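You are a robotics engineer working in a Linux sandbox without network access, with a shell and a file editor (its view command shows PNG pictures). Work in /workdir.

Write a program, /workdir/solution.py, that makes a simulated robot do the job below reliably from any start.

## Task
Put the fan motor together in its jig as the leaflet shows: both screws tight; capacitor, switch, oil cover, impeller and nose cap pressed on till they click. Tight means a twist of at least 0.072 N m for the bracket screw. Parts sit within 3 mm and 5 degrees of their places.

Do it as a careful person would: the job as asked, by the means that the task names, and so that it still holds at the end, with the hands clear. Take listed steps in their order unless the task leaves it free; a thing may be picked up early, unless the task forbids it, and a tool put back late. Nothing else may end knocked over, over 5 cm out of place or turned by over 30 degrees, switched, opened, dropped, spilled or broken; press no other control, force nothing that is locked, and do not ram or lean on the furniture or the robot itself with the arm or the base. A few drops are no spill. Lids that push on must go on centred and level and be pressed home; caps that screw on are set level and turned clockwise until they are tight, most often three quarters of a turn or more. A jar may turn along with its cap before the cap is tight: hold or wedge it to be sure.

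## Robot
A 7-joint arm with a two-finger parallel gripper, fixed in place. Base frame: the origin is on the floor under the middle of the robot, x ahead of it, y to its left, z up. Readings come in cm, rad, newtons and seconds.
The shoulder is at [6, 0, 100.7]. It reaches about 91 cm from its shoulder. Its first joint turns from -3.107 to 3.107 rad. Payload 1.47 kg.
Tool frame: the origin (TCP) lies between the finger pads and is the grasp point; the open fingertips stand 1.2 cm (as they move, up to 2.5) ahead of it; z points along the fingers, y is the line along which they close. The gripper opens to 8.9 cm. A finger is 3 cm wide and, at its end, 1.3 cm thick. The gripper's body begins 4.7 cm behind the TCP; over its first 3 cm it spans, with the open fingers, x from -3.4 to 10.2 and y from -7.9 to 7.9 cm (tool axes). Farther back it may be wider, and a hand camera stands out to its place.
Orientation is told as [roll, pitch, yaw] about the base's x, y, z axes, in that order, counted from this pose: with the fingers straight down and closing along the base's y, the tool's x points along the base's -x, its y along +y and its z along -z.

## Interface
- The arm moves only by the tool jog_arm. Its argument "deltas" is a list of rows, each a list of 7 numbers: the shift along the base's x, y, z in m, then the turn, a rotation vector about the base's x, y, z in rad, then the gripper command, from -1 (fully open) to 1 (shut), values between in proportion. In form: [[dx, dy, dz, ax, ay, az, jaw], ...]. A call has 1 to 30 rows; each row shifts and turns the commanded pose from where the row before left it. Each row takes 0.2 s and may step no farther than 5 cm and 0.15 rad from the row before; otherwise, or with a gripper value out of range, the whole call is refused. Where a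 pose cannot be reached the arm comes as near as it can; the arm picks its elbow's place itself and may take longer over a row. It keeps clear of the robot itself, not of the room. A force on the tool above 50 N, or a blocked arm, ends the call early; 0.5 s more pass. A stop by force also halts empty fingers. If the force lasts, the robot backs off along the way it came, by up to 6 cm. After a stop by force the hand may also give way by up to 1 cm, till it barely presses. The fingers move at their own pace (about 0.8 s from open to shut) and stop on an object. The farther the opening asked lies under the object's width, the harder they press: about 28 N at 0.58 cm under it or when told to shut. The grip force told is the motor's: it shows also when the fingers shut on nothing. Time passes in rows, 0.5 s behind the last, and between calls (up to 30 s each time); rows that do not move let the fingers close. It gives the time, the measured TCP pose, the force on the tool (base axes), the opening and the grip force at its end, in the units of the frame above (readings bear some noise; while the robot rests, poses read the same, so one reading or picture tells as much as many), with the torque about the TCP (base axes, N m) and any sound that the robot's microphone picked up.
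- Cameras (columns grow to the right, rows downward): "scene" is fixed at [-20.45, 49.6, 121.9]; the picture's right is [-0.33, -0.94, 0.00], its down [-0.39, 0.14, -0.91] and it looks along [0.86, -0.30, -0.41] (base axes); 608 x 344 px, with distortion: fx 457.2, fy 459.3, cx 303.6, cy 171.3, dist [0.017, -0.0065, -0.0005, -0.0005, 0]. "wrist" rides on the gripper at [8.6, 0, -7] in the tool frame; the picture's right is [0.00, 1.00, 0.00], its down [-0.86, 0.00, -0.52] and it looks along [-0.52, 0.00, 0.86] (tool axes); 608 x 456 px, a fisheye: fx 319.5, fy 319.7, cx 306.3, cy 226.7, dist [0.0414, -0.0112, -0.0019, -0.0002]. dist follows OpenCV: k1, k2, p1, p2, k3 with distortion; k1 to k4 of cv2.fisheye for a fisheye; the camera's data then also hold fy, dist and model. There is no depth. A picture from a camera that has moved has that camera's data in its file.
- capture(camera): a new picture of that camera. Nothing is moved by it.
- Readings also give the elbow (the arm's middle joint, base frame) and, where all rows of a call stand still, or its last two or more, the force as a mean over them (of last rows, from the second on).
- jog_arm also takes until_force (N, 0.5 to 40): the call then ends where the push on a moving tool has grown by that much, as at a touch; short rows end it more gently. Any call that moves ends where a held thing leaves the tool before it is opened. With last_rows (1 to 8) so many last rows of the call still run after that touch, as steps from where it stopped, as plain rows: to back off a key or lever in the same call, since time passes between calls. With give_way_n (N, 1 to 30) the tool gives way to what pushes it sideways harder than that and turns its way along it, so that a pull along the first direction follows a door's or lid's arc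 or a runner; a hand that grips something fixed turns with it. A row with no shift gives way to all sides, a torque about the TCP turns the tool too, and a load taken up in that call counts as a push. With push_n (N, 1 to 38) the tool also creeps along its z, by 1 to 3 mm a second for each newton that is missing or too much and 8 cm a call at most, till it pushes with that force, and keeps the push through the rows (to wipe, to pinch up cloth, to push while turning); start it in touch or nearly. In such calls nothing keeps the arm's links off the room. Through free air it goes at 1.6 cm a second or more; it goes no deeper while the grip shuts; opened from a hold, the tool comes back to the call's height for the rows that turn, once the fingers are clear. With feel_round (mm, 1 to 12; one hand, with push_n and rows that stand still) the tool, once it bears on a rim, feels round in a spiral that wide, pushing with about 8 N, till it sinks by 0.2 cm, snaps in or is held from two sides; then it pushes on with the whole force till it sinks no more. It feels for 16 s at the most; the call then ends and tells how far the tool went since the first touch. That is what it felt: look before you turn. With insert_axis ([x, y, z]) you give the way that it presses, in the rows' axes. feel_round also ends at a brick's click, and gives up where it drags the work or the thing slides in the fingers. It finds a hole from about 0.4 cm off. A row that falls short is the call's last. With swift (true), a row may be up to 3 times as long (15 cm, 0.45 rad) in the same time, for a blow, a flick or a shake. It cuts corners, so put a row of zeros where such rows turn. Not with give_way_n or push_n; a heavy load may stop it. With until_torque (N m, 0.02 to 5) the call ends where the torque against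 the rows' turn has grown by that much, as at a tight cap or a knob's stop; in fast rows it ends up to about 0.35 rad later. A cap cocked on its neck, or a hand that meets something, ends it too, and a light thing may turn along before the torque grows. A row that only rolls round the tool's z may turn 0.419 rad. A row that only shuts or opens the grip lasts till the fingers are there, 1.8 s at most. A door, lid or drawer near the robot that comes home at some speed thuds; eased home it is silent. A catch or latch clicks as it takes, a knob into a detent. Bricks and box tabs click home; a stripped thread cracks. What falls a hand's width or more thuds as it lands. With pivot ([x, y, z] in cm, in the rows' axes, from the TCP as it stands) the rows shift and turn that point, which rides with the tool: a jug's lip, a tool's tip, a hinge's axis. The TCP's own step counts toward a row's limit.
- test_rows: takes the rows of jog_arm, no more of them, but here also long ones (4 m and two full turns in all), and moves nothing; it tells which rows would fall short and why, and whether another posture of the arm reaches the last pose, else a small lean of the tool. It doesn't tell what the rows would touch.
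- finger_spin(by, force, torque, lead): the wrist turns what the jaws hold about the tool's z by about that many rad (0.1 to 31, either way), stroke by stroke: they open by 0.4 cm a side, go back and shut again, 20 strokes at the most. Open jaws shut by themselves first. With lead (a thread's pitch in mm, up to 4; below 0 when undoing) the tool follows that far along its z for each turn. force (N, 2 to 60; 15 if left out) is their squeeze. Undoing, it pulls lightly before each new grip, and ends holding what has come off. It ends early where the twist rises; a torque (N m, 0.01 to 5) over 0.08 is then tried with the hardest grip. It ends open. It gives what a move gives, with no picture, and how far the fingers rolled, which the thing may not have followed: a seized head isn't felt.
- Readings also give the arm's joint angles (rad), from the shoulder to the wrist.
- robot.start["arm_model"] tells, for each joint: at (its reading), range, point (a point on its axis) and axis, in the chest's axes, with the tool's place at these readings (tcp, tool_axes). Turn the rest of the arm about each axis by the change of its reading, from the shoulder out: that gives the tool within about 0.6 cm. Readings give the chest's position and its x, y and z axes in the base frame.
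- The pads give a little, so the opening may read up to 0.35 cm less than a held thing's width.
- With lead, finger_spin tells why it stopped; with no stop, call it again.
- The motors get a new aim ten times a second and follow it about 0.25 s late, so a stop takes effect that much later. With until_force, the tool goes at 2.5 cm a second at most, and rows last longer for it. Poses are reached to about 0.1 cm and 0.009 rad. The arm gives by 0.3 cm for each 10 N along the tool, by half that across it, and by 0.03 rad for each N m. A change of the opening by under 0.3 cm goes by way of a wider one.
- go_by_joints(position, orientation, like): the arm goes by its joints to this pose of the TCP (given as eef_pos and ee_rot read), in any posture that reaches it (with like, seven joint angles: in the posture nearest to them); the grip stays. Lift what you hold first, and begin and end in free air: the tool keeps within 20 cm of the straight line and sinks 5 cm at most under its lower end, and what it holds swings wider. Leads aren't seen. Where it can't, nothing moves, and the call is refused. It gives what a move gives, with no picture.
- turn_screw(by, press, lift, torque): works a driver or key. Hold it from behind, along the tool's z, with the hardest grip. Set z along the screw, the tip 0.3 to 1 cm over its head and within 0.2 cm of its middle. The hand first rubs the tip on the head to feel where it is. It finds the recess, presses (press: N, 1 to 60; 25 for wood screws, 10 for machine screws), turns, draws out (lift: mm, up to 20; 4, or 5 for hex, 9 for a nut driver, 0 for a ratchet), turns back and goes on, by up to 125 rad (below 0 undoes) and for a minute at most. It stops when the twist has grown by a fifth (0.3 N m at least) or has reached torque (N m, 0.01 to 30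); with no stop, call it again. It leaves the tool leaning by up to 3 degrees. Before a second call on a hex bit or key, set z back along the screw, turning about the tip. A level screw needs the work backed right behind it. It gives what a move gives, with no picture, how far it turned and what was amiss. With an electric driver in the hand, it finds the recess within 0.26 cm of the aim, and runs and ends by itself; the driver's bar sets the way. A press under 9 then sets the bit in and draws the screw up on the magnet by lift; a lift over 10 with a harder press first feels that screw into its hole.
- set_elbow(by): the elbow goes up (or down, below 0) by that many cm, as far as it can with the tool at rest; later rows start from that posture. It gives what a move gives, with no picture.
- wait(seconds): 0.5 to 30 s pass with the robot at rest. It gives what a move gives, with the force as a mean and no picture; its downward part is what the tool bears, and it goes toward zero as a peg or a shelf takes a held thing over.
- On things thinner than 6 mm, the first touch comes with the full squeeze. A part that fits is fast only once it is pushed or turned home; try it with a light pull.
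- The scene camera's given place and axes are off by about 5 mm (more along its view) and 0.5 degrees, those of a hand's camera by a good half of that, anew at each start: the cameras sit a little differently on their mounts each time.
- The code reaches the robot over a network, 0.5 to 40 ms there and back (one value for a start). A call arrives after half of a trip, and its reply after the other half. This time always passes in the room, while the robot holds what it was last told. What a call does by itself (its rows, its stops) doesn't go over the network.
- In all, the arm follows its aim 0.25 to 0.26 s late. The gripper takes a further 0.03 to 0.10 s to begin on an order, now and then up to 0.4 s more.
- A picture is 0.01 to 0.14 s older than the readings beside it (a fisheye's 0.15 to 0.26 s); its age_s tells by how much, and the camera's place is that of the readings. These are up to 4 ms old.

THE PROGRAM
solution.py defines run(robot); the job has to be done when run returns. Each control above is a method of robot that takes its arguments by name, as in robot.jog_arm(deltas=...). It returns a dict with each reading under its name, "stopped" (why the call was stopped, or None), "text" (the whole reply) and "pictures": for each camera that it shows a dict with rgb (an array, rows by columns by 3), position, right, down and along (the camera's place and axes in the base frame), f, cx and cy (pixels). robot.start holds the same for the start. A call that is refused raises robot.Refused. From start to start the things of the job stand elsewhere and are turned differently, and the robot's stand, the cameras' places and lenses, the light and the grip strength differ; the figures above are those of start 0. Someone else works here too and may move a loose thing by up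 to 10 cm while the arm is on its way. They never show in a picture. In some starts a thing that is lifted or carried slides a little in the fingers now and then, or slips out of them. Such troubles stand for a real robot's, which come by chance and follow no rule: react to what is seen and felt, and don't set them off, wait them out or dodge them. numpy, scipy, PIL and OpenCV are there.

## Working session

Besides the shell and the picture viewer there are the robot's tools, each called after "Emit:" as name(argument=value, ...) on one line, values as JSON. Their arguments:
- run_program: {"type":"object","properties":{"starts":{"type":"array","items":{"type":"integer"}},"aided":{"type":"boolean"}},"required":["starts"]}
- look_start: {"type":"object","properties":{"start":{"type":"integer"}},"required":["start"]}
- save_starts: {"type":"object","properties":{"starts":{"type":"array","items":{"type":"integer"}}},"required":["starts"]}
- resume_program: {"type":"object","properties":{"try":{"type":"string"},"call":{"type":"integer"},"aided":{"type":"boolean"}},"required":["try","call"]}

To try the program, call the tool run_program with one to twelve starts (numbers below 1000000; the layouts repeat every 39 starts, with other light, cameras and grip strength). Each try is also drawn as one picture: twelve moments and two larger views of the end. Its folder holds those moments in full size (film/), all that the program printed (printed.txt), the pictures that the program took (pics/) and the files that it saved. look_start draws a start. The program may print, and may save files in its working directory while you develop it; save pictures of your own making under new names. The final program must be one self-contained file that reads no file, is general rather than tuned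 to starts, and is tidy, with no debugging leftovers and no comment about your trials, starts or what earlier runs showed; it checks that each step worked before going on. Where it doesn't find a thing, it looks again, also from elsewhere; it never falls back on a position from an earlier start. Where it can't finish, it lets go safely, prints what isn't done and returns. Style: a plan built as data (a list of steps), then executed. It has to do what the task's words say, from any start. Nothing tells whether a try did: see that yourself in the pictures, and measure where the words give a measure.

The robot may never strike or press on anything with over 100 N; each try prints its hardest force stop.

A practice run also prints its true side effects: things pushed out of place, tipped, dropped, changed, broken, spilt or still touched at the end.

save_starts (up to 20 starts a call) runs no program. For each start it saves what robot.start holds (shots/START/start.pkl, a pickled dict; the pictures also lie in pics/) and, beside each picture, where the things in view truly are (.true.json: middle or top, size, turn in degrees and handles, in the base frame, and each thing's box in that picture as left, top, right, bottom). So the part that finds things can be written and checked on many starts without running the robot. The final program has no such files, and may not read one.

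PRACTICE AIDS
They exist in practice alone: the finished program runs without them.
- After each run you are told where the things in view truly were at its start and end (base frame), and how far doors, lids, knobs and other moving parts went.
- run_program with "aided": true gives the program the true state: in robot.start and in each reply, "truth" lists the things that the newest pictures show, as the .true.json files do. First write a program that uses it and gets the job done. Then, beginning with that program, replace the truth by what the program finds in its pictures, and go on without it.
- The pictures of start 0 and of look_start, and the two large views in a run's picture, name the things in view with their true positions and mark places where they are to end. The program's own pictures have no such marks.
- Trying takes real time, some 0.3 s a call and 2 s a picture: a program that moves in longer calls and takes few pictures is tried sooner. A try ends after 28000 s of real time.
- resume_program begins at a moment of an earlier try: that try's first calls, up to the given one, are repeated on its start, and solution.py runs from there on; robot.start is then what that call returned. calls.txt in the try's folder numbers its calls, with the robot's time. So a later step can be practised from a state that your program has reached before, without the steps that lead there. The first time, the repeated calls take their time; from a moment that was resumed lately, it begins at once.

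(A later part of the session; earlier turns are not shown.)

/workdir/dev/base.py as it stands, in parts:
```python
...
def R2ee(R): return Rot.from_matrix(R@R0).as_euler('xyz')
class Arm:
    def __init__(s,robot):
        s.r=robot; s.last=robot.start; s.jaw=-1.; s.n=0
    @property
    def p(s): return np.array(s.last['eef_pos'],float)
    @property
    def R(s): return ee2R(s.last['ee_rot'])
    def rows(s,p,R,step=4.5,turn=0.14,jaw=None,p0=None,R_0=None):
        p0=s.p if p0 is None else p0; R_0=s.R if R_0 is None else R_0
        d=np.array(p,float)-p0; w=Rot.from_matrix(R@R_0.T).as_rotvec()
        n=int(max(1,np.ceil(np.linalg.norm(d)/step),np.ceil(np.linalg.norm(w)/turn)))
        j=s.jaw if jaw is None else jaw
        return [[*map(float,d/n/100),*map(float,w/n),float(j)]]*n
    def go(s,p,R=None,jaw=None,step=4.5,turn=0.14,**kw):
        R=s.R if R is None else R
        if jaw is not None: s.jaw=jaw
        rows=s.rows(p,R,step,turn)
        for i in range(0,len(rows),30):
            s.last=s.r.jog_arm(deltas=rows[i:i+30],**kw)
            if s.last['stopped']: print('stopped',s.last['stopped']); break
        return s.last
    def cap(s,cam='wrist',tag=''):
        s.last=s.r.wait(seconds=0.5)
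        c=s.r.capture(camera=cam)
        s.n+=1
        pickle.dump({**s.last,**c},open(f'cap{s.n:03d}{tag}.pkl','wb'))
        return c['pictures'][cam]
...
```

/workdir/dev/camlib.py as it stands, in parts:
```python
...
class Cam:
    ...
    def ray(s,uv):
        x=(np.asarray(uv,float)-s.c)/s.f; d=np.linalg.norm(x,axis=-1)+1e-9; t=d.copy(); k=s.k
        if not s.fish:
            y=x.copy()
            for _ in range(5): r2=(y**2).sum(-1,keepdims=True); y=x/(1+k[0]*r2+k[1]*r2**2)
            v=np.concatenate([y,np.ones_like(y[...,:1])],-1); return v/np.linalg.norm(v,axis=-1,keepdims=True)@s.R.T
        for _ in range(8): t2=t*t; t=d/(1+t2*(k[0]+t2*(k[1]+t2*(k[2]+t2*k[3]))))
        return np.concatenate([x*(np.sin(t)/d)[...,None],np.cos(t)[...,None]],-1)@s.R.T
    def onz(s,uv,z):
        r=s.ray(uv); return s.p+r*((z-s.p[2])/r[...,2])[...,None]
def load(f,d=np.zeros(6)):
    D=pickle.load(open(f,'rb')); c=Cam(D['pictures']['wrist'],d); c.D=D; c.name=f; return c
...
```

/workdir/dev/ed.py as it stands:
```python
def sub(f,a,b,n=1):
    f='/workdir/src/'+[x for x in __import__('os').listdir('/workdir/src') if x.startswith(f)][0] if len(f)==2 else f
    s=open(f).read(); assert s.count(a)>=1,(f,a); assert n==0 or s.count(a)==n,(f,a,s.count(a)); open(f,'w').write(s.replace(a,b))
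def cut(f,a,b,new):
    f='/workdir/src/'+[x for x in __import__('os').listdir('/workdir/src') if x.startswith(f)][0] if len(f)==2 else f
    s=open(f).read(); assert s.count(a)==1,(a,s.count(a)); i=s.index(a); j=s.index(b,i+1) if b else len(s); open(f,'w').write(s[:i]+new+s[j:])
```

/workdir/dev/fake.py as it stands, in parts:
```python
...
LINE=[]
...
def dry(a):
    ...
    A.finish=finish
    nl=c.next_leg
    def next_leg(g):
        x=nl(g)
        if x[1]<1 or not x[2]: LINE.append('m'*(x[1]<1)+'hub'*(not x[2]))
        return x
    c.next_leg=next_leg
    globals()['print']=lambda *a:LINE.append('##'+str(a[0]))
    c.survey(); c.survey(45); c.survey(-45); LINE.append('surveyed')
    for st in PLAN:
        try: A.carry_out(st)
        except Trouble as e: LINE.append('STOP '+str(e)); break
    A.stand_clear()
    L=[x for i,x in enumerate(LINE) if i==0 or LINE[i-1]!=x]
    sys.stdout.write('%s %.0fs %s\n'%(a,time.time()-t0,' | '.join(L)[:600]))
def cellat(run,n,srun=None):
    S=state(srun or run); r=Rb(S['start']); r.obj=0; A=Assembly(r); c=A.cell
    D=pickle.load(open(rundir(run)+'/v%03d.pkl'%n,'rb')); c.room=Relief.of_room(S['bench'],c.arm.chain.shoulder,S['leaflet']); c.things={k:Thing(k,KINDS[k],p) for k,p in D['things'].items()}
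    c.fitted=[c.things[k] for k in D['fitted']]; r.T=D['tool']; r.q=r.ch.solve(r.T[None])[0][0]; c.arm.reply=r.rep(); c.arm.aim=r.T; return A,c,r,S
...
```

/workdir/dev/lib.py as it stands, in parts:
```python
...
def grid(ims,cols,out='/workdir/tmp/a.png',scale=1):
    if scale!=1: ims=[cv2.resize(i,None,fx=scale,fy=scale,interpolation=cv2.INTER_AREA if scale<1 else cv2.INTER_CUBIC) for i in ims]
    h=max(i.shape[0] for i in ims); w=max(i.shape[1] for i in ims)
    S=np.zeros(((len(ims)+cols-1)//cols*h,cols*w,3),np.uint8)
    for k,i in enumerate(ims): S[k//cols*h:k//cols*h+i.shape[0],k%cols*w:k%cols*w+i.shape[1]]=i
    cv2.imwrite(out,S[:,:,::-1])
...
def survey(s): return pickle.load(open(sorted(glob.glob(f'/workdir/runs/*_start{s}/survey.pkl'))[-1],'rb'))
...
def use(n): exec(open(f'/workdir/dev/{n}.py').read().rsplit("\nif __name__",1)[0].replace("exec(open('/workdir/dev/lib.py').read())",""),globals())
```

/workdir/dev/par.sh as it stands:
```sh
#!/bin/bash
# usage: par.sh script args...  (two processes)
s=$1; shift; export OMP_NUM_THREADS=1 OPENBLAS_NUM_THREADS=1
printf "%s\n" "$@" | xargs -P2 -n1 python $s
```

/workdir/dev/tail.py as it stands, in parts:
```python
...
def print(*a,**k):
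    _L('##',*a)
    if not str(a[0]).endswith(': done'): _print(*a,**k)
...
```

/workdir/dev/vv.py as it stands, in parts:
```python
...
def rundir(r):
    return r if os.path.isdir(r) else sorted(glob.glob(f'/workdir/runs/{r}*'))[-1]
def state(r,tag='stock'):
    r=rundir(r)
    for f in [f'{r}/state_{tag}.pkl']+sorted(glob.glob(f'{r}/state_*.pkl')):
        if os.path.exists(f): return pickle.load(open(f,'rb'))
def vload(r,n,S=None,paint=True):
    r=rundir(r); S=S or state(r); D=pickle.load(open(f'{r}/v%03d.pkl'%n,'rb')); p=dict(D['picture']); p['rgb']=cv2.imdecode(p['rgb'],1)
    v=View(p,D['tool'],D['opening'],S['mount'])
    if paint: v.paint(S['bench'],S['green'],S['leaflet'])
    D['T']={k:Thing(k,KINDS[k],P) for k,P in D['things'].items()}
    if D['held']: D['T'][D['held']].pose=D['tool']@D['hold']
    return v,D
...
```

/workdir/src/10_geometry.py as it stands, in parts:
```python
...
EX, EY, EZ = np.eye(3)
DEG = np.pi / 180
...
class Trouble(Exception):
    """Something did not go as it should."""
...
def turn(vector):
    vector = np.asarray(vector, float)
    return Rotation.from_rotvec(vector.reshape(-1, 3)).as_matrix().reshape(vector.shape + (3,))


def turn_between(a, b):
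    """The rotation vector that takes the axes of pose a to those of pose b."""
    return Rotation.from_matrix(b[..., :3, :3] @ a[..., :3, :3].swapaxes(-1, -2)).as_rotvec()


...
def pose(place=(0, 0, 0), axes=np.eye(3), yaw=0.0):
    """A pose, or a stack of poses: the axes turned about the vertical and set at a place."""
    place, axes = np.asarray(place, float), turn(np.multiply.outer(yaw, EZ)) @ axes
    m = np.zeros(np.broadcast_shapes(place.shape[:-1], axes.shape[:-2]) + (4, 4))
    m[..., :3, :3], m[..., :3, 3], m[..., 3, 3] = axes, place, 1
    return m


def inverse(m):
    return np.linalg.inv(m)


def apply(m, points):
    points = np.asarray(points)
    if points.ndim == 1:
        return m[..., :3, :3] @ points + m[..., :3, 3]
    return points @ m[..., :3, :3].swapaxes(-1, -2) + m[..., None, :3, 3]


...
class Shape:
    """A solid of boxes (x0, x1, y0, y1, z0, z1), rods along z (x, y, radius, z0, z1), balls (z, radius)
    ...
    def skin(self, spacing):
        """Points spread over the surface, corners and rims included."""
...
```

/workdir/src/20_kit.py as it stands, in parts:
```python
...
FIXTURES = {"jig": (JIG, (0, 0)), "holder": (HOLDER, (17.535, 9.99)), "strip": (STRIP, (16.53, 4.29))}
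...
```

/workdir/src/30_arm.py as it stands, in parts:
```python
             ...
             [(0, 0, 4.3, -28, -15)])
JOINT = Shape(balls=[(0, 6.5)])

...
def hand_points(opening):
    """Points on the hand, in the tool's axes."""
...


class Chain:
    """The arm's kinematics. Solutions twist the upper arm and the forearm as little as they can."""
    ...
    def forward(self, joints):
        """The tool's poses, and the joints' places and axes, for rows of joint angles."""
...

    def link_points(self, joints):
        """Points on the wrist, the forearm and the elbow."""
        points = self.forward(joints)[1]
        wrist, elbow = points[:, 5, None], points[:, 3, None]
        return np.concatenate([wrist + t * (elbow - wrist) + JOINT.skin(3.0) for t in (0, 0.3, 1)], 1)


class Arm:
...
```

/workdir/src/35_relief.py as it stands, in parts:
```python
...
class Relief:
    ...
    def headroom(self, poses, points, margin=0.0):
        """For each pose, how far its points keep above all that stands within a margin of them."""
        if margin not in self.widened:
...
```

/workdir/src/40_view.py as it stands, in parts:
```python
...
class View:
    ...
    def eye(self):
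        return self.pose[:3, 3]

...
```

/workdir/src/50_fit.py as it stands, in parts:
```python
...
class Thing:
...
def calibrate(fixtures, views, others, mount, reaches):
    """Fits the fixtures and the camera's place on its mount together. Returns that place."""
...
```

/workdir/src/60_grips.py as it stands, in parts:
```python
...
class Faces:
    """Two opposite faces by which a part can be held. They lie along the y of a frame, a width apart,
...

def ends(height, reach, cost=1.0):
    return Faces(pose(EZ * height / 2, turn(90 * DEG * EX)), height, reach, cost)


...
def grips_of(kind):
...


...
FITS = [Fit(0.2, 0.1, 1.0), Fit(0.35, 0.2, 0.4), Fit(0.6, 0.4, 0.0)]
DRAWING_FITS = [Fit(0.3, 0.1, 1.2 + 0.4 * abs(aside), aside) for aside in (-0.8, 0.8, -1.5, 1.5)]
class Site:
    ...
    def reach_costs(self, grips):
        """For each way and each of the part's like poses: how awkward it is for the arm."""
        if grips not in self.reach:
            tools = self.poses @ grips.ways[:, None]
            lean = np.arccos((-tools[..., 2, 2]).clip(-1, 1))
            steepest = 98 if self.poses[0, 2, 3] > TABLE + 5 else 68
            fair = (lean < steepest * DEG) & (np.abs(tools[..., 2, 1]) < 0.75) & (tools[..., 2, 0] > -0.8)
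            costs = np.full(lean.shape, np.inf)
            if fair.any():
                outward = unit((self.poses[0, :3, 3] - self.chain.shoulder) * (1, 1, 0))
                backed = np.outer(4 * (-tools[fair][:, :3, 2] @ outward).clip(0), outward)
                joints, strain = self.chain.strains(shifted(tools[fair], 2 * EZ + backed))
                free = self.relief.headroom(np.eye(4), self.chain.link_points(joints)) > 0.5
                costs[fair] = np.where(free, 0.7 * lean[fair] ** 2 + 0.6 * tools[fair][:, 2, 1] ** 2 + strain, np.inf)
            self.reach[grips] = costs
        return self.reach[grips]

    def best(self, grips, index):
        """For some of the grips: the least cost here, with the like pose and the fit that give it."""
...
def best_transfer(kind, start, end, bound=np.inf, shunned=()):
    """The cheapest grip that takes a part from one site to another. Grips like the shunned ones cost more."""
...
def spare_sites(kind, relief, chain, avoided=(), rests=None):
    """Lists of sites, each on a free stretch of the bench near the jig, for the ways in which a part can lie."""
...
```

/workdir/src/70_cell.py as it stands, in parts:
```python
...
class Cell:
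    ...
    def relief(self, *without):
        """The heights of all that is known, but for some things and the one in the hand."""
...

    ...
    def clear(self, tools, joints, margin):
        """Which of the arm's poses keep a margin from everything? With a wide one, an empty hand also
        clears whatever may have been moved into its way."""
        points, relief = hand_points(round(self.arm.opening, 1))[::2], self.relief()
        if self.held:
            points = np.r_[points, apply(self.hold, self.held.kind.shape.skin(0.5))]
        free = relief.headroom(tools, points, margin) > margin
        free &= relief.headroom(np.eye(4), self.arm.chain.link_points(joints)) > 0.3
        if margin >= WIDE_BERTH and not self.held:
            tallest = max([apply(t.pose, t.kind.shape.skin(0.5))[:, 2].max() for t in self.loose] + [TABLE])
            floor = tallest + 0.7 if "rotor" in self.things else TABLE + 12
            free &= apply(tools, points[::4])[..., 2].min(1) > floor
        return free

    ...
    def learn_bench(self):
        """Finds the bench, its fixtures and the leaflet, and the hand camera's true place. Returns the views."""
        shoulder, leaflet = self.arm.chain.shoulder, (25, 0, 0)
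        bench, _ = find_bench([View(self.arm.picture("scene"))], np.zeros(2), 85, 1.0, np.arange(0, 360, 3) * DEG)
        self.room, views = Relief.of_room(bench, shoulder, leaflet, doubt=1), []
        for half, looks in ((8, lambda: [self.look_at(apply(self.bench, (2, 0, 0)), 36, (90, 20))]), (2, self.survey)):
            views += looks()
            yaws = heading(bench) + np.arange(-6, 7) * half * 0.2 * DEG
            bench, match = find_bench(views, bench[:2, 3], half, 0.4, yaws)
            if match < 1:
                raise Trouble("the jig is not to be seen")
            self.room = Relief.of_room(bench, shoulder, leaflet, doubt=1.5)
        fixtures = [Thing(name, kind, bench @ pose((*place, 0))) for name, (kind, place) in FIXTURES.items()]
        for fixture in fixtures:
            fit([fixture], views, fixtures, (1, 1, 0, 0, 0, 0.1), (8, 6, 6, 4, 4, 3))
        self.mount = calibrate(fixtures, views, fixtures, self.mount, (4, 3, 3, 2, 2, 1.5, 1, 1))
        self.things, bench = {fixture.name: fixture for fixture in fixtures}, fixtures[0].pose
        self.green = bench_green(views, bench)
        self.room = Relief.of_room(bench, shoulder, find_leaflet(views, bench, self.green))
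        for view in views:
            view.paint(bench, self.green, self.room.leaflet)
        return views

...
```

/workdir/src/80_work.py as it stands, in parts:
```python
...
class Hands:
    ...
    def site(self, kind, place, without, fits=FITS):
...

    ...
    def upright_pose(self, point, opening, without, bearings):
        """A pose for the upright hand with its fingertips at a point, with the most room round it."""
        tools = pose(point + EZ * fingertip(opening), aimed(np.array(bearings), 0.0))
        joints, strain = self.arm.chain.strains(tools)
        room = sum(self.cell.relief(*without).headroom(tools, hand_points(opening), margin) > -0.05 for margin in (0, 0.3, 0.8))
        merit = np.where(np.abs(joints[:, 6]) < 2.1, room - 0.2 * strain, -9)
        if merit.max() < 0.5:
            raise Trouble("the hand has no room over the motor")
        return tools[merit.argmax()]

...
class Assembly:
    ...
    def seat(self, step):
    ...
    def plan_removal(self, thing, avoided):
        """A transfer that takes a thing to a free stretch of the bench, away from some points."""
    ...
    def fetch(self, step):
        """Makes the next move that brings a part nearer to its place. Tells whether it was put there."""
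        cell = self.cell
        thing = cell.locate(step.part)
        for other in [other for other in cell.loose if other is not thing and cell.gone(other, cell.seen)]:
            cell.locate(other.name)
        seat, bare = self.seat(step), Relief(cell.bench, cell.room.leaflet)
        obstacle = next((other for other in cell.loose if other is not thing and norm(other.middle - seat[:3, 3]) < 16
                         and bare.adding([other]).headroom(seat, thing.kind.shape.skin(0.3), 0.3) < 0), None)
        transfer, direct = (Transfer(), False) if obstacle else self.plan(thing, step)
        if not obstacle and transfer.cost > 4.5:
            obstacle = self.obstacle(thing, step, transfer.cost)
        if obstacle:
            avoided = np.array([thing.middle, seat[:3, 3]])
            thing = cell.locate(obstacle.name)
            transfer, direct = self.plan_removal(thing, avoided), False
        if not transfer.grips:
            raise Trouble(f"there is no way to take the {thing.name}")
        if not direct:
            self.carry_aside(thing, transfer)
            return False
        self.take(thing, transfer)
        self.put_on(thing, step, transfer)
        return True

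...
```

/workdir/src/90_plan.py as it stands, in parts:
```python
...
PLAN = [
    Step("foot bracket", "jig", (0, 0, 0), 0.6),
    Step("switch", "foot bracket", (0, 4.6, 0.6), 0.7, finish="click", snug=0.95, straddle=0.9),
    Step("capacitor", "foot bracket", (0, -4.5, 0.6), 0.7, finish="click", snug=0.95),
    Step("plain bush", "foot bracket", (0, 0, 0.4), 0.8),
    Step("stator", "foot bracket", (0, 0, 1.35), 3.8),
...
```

```bash
cd /workdir && cat > tmp/q.py <<'E'
exec(open('/workdir/dev/lib.py').read())
R='/workdir/runs/038_start7/'; L=lambda n:pickle.load(open(R+n+'.pkl','rb'))
ims=[L('w1')[0]['rgb']]+[cv2.resize(L(n)[0]['rgb'][:220,250:560],None,fx=2,fy=2,interpolation=cv2.INTER_CUBIC) for n in ('s0','s1','s3')]
grid(ims,2)
E
python tmp/q.py
```

```text
(no output)
```

View /workdir/tmp/a.png

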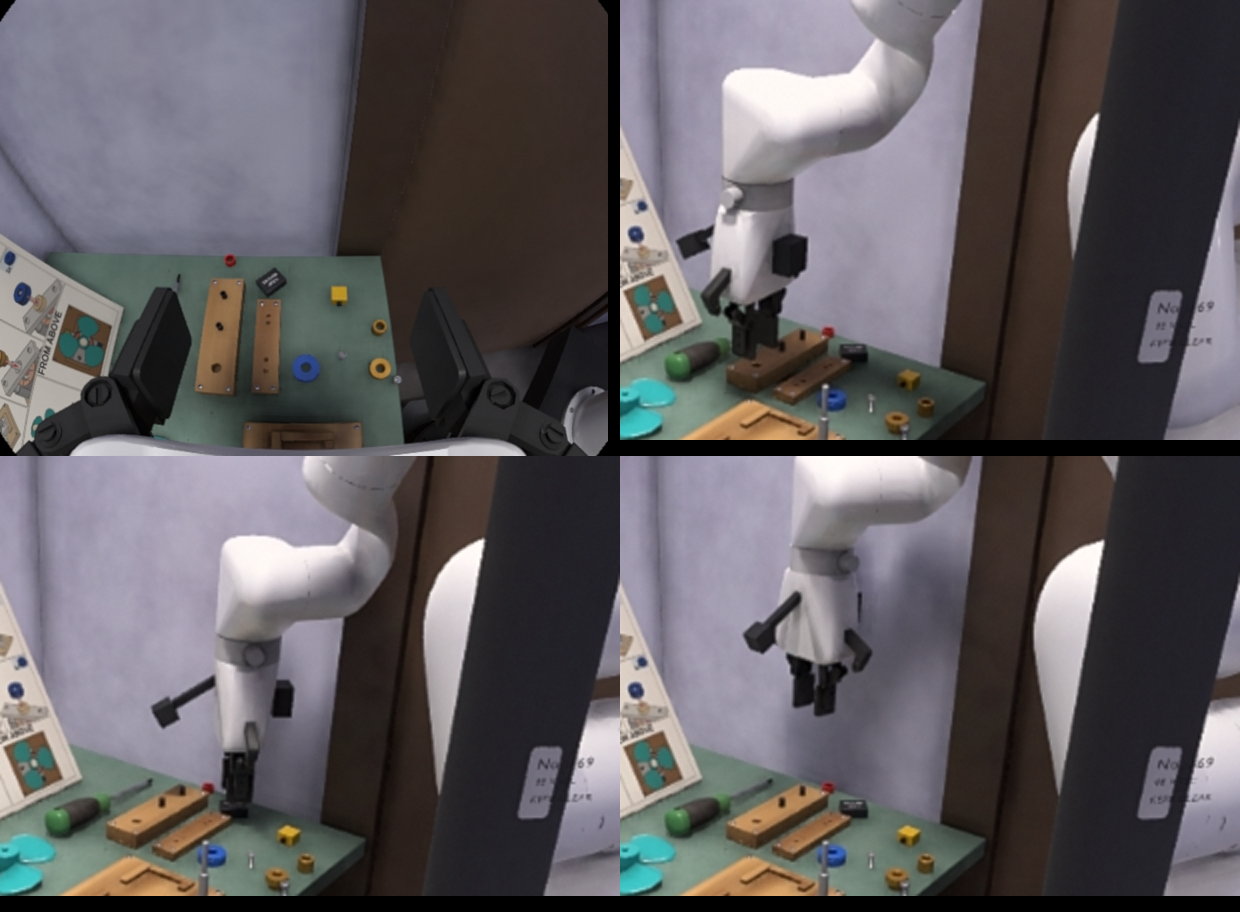

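```bash
cd /workdir && cat > tmp/q.py <<'E'
exec(open('/workdir/dev/lib.py').read()); use('vv')
for r in ('035_start7','037_start7','035_start18','037_start18'):
    S=state(r); m=S['mount']; print(r,m[:3,3],turn_between(np.eye(4),m)/DEG,S['bench'][:2,3])
ch=Chain(S['start']); q=np.array([[0,.3,0,2,0,.7,0]]); T,P,A=ch.forward(q); print(P[0,3:],A[0,3:])
r='037_start7'; S=state(r)
for n in (2,3,79,80,90,91):
    v,D=vload(r,n,S,False); print(n,{k:np.round(D['picture'][k],3) for k in ('f','fy','cx','cy','dist','age_s')}) if n in(2,3) else 0
E
python tmp/q.py; SZ=400 COLS=4 python dev/vv.py 037_start7 81:top:6 91:top:7 92:top:6 27:switch:3
```

```text
035_start7 [ 0.272 -0.222 -0.196] [0.048 0.204 0.105] [34.505 27.652]
037_start7 [ 0.124 -0.137 -0.154] [0.031 0.35  0.108] [34.519 27.589]
035_start18 [-0.048  0.091  0.468] [ 0.236  0.244 -0.339] [45.233 31.153]
037_start18 [-0.034  0.103  0.461] [ 0.239  0.202 -0.304] [45.235 31.133]
[[ 19.683   0.001 127.133]
 [ 50.383  -0.006 110.091]
 [ 50.383  -0.006 110.091]
 [ 59.284  -0.007 101.562]] [[ 0.     1.    -0.   ]
 [ 0.746 -0.    -0.666]
 [ 0.     1.    -0.   ]
 [ 0.141  0.    -0.99 ]]
2 {'f': np.float64(319.5), 'fy': np.float64(319.7), 'cx': np.float64(306.3), 'cy': np.float64(226.7), 'dist': array([ 0.041, -0.011, -0.002, -0.   ]), 'age_s': np.float64(0.239)}
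3 {'f': np.float64(319.5), 'fy': np.float64(319.7), 'cx': np.float64(306.3), 'cy': np.float64(226.7), 'dist': array([ 0.041, -0.011, -0.002, -0.   ]), 'age_s': np.float64(0.231)}
```

View /workdir/tmp/a.png

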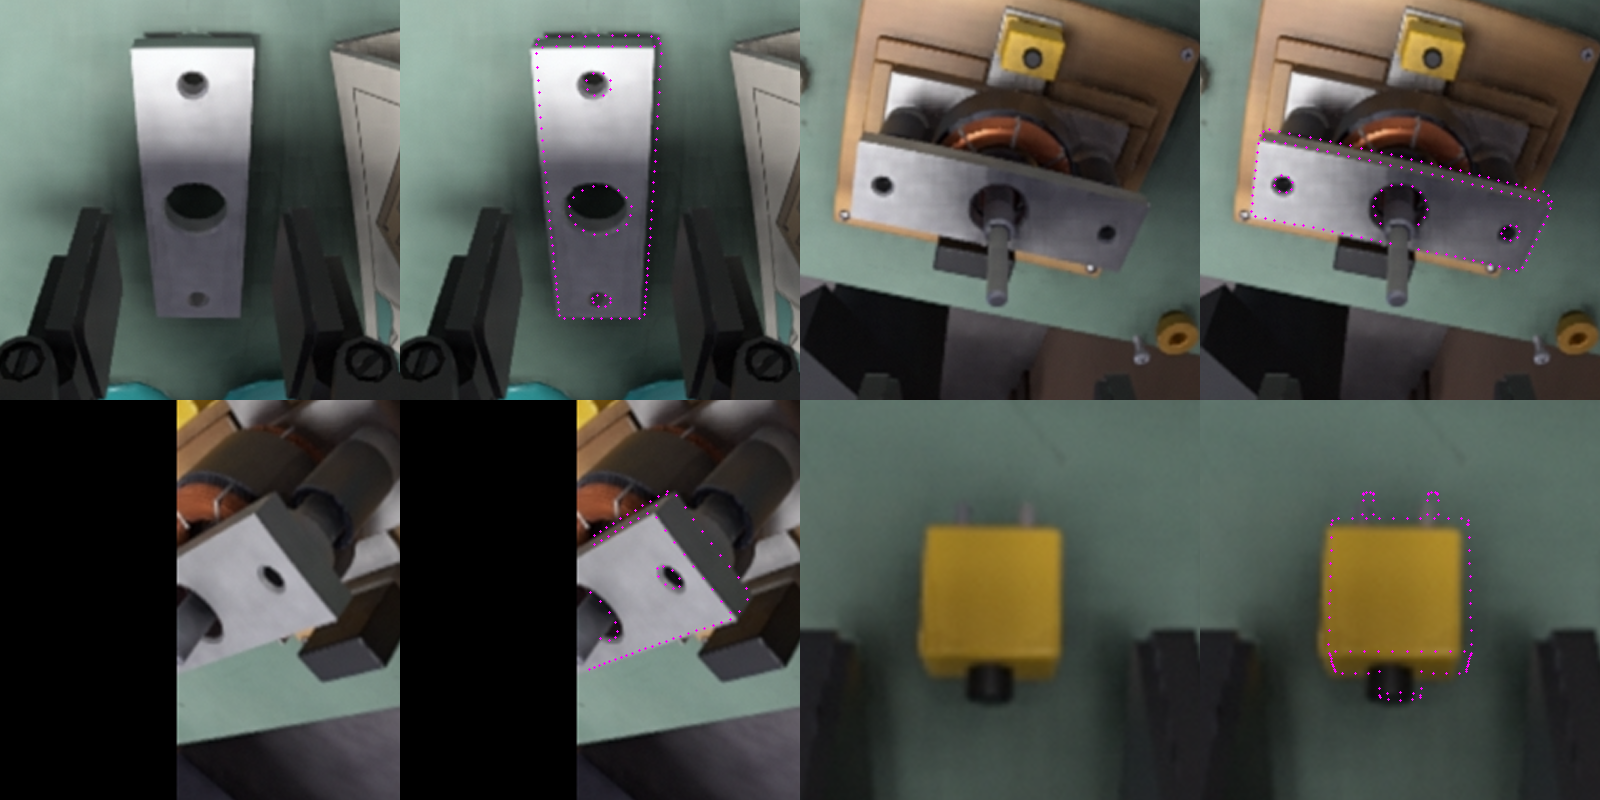

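```bash
cd /workdir && cat > tmp/q.py <<'E'
exec(open('/workdir/dev/lib.py').read()); use('vv')
r=sys.argv[1]; S=state(r); import re
ins=[int(x) for x in re.findall(r'inspect v(\d+)',open(rundir(r)+'/log.txt').read())][:4]
def show(t,m,fx): print(r,t,m[:3,3],turn_between(np.eye(4),m)/DEG,fx[0].pose[:2,3],flush=True)
views=[vload(r,n,S,False)[0] for n in range(2,14)]
fx=[Thing(n,k,S['things'][n]) for n,(k,_) in FIXTURES.items()]; m=S['mount']; show('run',m,fx)
for i in range(3):
    m=calibrate(fx,views,fx,m,(3,2,2,1.5,1,1)); show('more',m,fx)
S['mount']=m
close=[vload(r,k,S,False)[0] for n in ins for k in (n-1,n)]
D=vload(r,ins[-1],S,False)[1]
for i in range(2):
    m=calibrate(fx,views+close,fx+[D['T'][n] for n in D['fitted']],m,(3,2,2,1.5,1,1)); show('close',m,fx)
E
dev/par.sh tmp/q.py 037_start7 037_start18 035_start5 037_start8 | sort -s -k1,1
```

```text
035_start5 run [-0.061  0.302  0.265] [ 0.04  -0.1    0.441] [48.753 27.514]
035_start5 more [-0.061  0.303  0.266] [ 0.042 -0.1    0.441] [48.773 27.566]
035_start5 more [-0.061  0.303  0.266] [ 0.042 -0.1    0.441] [48.773 27.568]
035_start5 more [-0.062  0.303  0.266] [ 0.042 -0.099  0.441] [48.773 27.567]
035_start5 close [-0.06   0.355  0.289] [ 0.147 -0.103  0.457] [48.786 27.57 ]
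035_start5 close [-0.06   0.355  0.29 ] [ 0.147 -0.103  0.457] [48.786 27.571]
037_start18 run [-0.034  0.103  0.461] [ 0.239  0.202 -0.304] [45.235 31.133]
037_start18 more [-0.034  0.103  0.462] [ 0.238  0.202 -0.305] [45.235 31.132]
037_start18 more [-0.034  0.103  0.462] [ 0.239  0.202 -0.305] [45.235 31.132]
037_start18 more [-0.034  0.102  0.462] [ 0.238  0.202 -0.305] [45.236 31.133]
037_start18 close [-0.049  0.131  0.474] [ 0.285  0.238 -0.311] [45.253 31.118]
037_start18 close [-0.049  0.133  0.474] [ 0.287  0.239 -0.31 ] [45.254 31.116]
037_start7 run [ 0.124 -0.137 -0.154] [0.031 0.35  0.108] [34.519 27.589]
037_start7 more [ 0.227 -0.197 -0.189] [0.06  0.291 0.139] [34.625 27.588]
037_start7 more [ 0.228 -0.196 -0.19 ] [0.061 0.291 0.139] [34.626 27.588]
037_start7 more [ 0.228 -0.197 -0.189] [0.06  0.291 0.139] [34.626 27.588]
037_start7 close [ 0.218 -0.154 -0.165] [0.14  0.315 0.136] [34.641 27.58 ]
037_start7 close [ 0.218 -0.153 -0.165] [0.141 0.316 0.136] [34.642 27.58 ]
037_start8 run [-0.074  0.166  0.424] [0.333 0.078 0.086] [52.325 31.107]
037_start8 more [-0.074  0.167  0.424] [0.334 0.078 0.087] [52.324 31.107]
037_start8 more [-0.073  0.167  0.424] [0.335 0.077 0.086] [52.324 31.107]
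037_start8 more [-0.074  0.167  0.424] [0.334 0.078 0.086] [52.324 31.107]
037_start8 close [-0.084  0.152  0.419] [0.308 0.093 0.086] [52.325 31.107]
037_start8 close [-0.083  0.152  0.419] [0.308 0.092 0.086] [52.325 31.107]
```

```bash
cd /workdir && python - <<'E'
exec(open('/workdir/dev/ed.py').read())
cut('30','    def link_points(','\n\nclass Arm','''    def link_points(self, joints):
        """Points on the wrist, the elbow and the forearm, which bulges to one side at the wrist."""
        _, points, axes = self.forward(joints)
        wrist, elbow, along, bulge = points[:, 5], points[:, 3], axes[:, 4], points[:, 5] - 5.2 * axes[:, 5]
        middles = np.stack([wrist, bulge - along, bulge - 6 * along, bulge - 11 * along, wrist - 16 * along, elbow], 1)
        return (middles[:, :, None] + JOINT.skin(2.5)).reshape(len(joints), -1, 3)
''')
sub('30','JOINT = Shape(balls=[(0, 6.5)])','JOINT = Shape(balls=[(0, 5.7)])')
sub('60','self.chain.link_points(joints)) > 0.5','self.chain.link_points(joints), 0.8) > 0.5')
sub('70','self.arm.chain.link_points(joints)) > 0.3','self.arm.chain.link_points(joints), 0.4) > 0.3')
sub('70','''        self.mount = calibrate(fixtures, views, fixtures, self.mount, (4, 3, 3, 2, 2, 1.5, 1, 1))
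''','''        for _ in range(5):
            before, self.mount = self.mount, calibrate(fixtures, views, fixtures, self.mount, (4, 3, 2, 2, 1.5, 1))
            if np.abs(self.mount - before).max() < 0.01:
                break
''')
sub('80','self.cell.relief(*without).headroom(tools, hand_points(opening), margin) > -0.05','self.cell.relief(*without).headroom(tools, hand_points(opening), margin) > -0.25')
E
cat > tmp/q.py <<'E'
exec(open('/workdir/dev/lib.py').read()); use('fake'); use('vv')
A,c,r,S=cellat('037_start8',24); step=PLAN[1]; t=c.things['switch']; print((inverse(c.bench)@t.pose).round(2))
st=A.hands.site(t.kind,t.pose,[t],FITS+DRAWING_FITS); seat=A.hands.site(t.kind,A.seat(step),[t])
for g in grips_of(t.kind):
    for nm,s in (('start',st),('seat',seat)):
        c_=s.best(g,np.arange(len(g.cost)))[0]; rc=s.reach_costs(g).min(1)
        print(g.width,nm,'reach',np.flatnonzero(np.isfinite(rc)),'free',np.unique(g.way[np.isfinite(c_)]))
for sites in spare_sites(t.kind,st.relief,st.chain):
    print(apply(inverse(c.bench),sites[0].poses[0,:3,3]),[(round(best_transfer(t.kind,st,s).cost,1),round(best_transfer(t.kind,s,seat).cost,1)) for s in sites][::2])
v,D=vload('037_start8',22); grid([v.rgb,vload('037_start8',24)[0].rgb],2)
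E
python tmp/q.py | sed 's/np.float64//g'
```

```text
[[ 0.61 -0.    0.79 13.66]
 [ 0.79  0.   -0.61 -2.96]
 [-0.    1.    0.    0.75]
 [ 0.    0.    0.    1.  ]]
2.0 start reach [ 7  8  9 10 11 12 13 14 15 16 17 18 19 20 21 29 30 31 32 33 34 35 36 37 38 39 40 41] free [ 8  9 10 11 12 13 14 15 16 17 18 33 34 35 36 37 38 39 40]
2.0 seat reach [ 0  1  2  3  4  5  6  7  8  9 44 46 47] free [ 0  1  2  3  4  5  6 44 46 47]
1.5 start reach [] free []
1.5 seat reach [ 0  1  2  3  4  5  6  7  8  9 41 42 43 44 45 46 47] free [ 0  1  2  3  4  5  6 42 43 44 45 46 47]
3.17 start reach [21 45] free []
3.17 seat reach [] free []
[-13.      0.314   0.75 ] [((0.7), inf), ((0.7), inf), ((0.6), inf), ((0.6), inf), ((0.6), inf), ((0.7), inf), (inf, inf), (inf, inf), (inf, inf), (inf, (2.2)), (inf, (2.1)), (inf, inf)]
[-13.     -5.686   0.75 ] [((0.7), inf), ((0.7), inf), ((0.6), inf), ((0.6), inf), ((0.6), inf), ((0.7), inf), (inf, inf), (inf, inf), (inf, inf), (inf, (2.2)), (inf, (2.1)), (inf, inf)]
[-19.      1.314   0.75 ] [((0.7), inf), ((0.7), inf), ((0.6), inf), ((0.6), inf), ((0.6), inf), ((0.7), inf), (inf, inf), (inf, inf), (inf, inf), (inf, inf), (inf, (2.1)), (inf, (2.1))]
```

View /workdir/tmp/a.png

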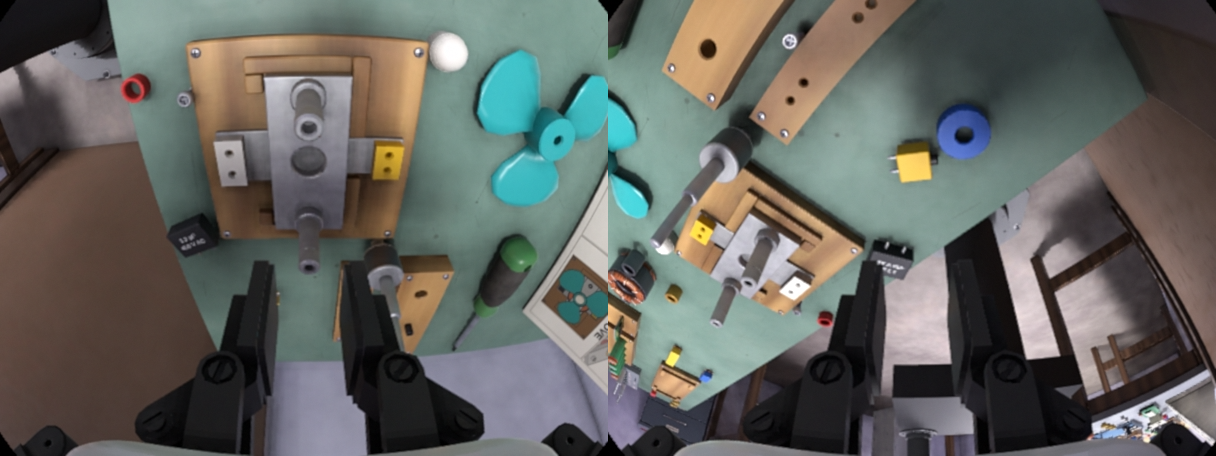

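```bash
cd /workdir && python - <<'E'
exec(open('/workdir/dev/ed.py').read())
sub('60','''def ends(height, reach, cost=1.0):
    return Faces(pose(EZ * height / 2, turn(90 * DEG * EX)), height, reach, cost)
''','''def ends(height, reach, cost=1.0):
    return [Faces(pose(EZ * height / 2, turn(way * DEG * EX)), height, reach, cost) for way in (90, -90)]
''')
s=open('/workdir/src/60_grips.py').read(); open('/workdir/src/60_grips.py','w').write(s.replace(', ends(',', *ends('))
sub('80','''        if not transfer.grips:
            raise Trouble(f"there is no way to take the {thing.name}")''','''        if not transfer.grips:
            transfer, direct = self.plan_removal(thing, [thing.middle]), False
        if not transfer.grips:
            raise Trouble(f"there is no way to take the {thing.name}")''')
sub('dev/fake.py',"c.survey(); c.survey(45); c.survey(-45); LINE.append('surveyed')","c.survey()")
E
time dev/par.sh dev/fake.py 037_start8 037_start7 0 1 2 3
```

```text
037_start7 34s capa>spare c2.3 t38/37 g0.35/0.60 | capa c2.8 t67/-23 g0.60/0.20
037_start8 58s swit>spare c0.7 t7/7 g0.60/0.60 | swit>spare c4.2 t68/-23 g100.60/0.60 | capa c3.9 t-22/68 g-14.70/0.60 | ##top bracket: there is no way to take the top bracket | STOP there is no way to take the top bracket
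0 53s hub | oil >spare c0.9 t-7/-8 g0.60/0.60 | swit>spare c1.2 t23/22 g0.60/0.60 | swit c2.9 t67/-23 g0.60/0.20 | capa c2.9 t-23/68 g0.35/0.35
1 40s swit>spare c2.3 t0/-0 g100.35/0.60 | capa>spare c0.5 t-0/-0 g0.60/0.60 | jog![ 0.4  0.1  0.   2.9 -0.4 -0.4 -3. ] | roto>spare c0.7 t7/8 g0.60/0.60 | hub
3 43s swit>spare c0.5 t-0/-0 g0.60/0.60 | capa>spare c1.7 t30/30 g0.60/0.60 | capa c3.0 t67/-23 g0.60/0.20Traceback (most recent call last):
  File "/workdir/dev/fake.py", line 66, in <module>
    if __name__=='__main__': dry(sys.argv[1])
                             ~~~^^^^^^^^^^^^^
  File "/workdir/dev/fake.py", line 53, in dry
    c.survey()
    ~~~~~~~~^^
  File "/workdir/src/70_cell.py", line 148, in survey
    return [self.look_at(apply(self.bench, (*spot, 0)), distance, (bearing + turned, tilt))
            ~~~~~~~~~~~~^^^^^^^^^^^^^^^^^^^^^^^^^^^^^^^^^^^^^^^^^^^^^^^^^^^^^^^^^^^^^^^^^^^
  File "/workdir/src/70_cell.py", line 137, in look_at
    self.travel(tools[i])
    ~~~~~~~~~~~^^^^^^^^^^
  File "/workdir/src/70_cell.py", line 100, in travel
    ((rise, up, _), (_, down, angles)), margin, last = self.next_leg((goal, joints))
                                                       ~~~~~~~~~~~~~^^^^^^^^^^^^^^^^
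  File "/workdir/dev/fake.py", line 48, in next_leg
    x=nl(g)
  File "/workdir/src/70_cell.py", line 93, in next_leg
    raise Trouble("there is no free way to a pose")
Trouble: there is no free way to a pose

real	2m12.206s
user	3m42.256s
sys	0m6.579s
```

```bash
cd /workdir && ls && wc -l src/*.py && nproc && free -g
```

```text
dev
pics
runs
shots
solution.py
src
start0
tmp
tools_caps.py
tools_sheet.py
   247 src/10_geometry.py
   119 src/20_kit.py
   199 src/30_arm.py
    58 src/35_relief.py
   133 src/40_view.py
   137 src/50_fit.py
   161 src/55_find.py
   232 src/60_grips.py
   241 src/70_cell.py
   440 src/80_work.py
    32 src/90_plan.py
  1999 total
2
               total        used        free      shared  buff/cache   available
Mem:               3           0           3           0           0           3
Swap:              0           0           0
```

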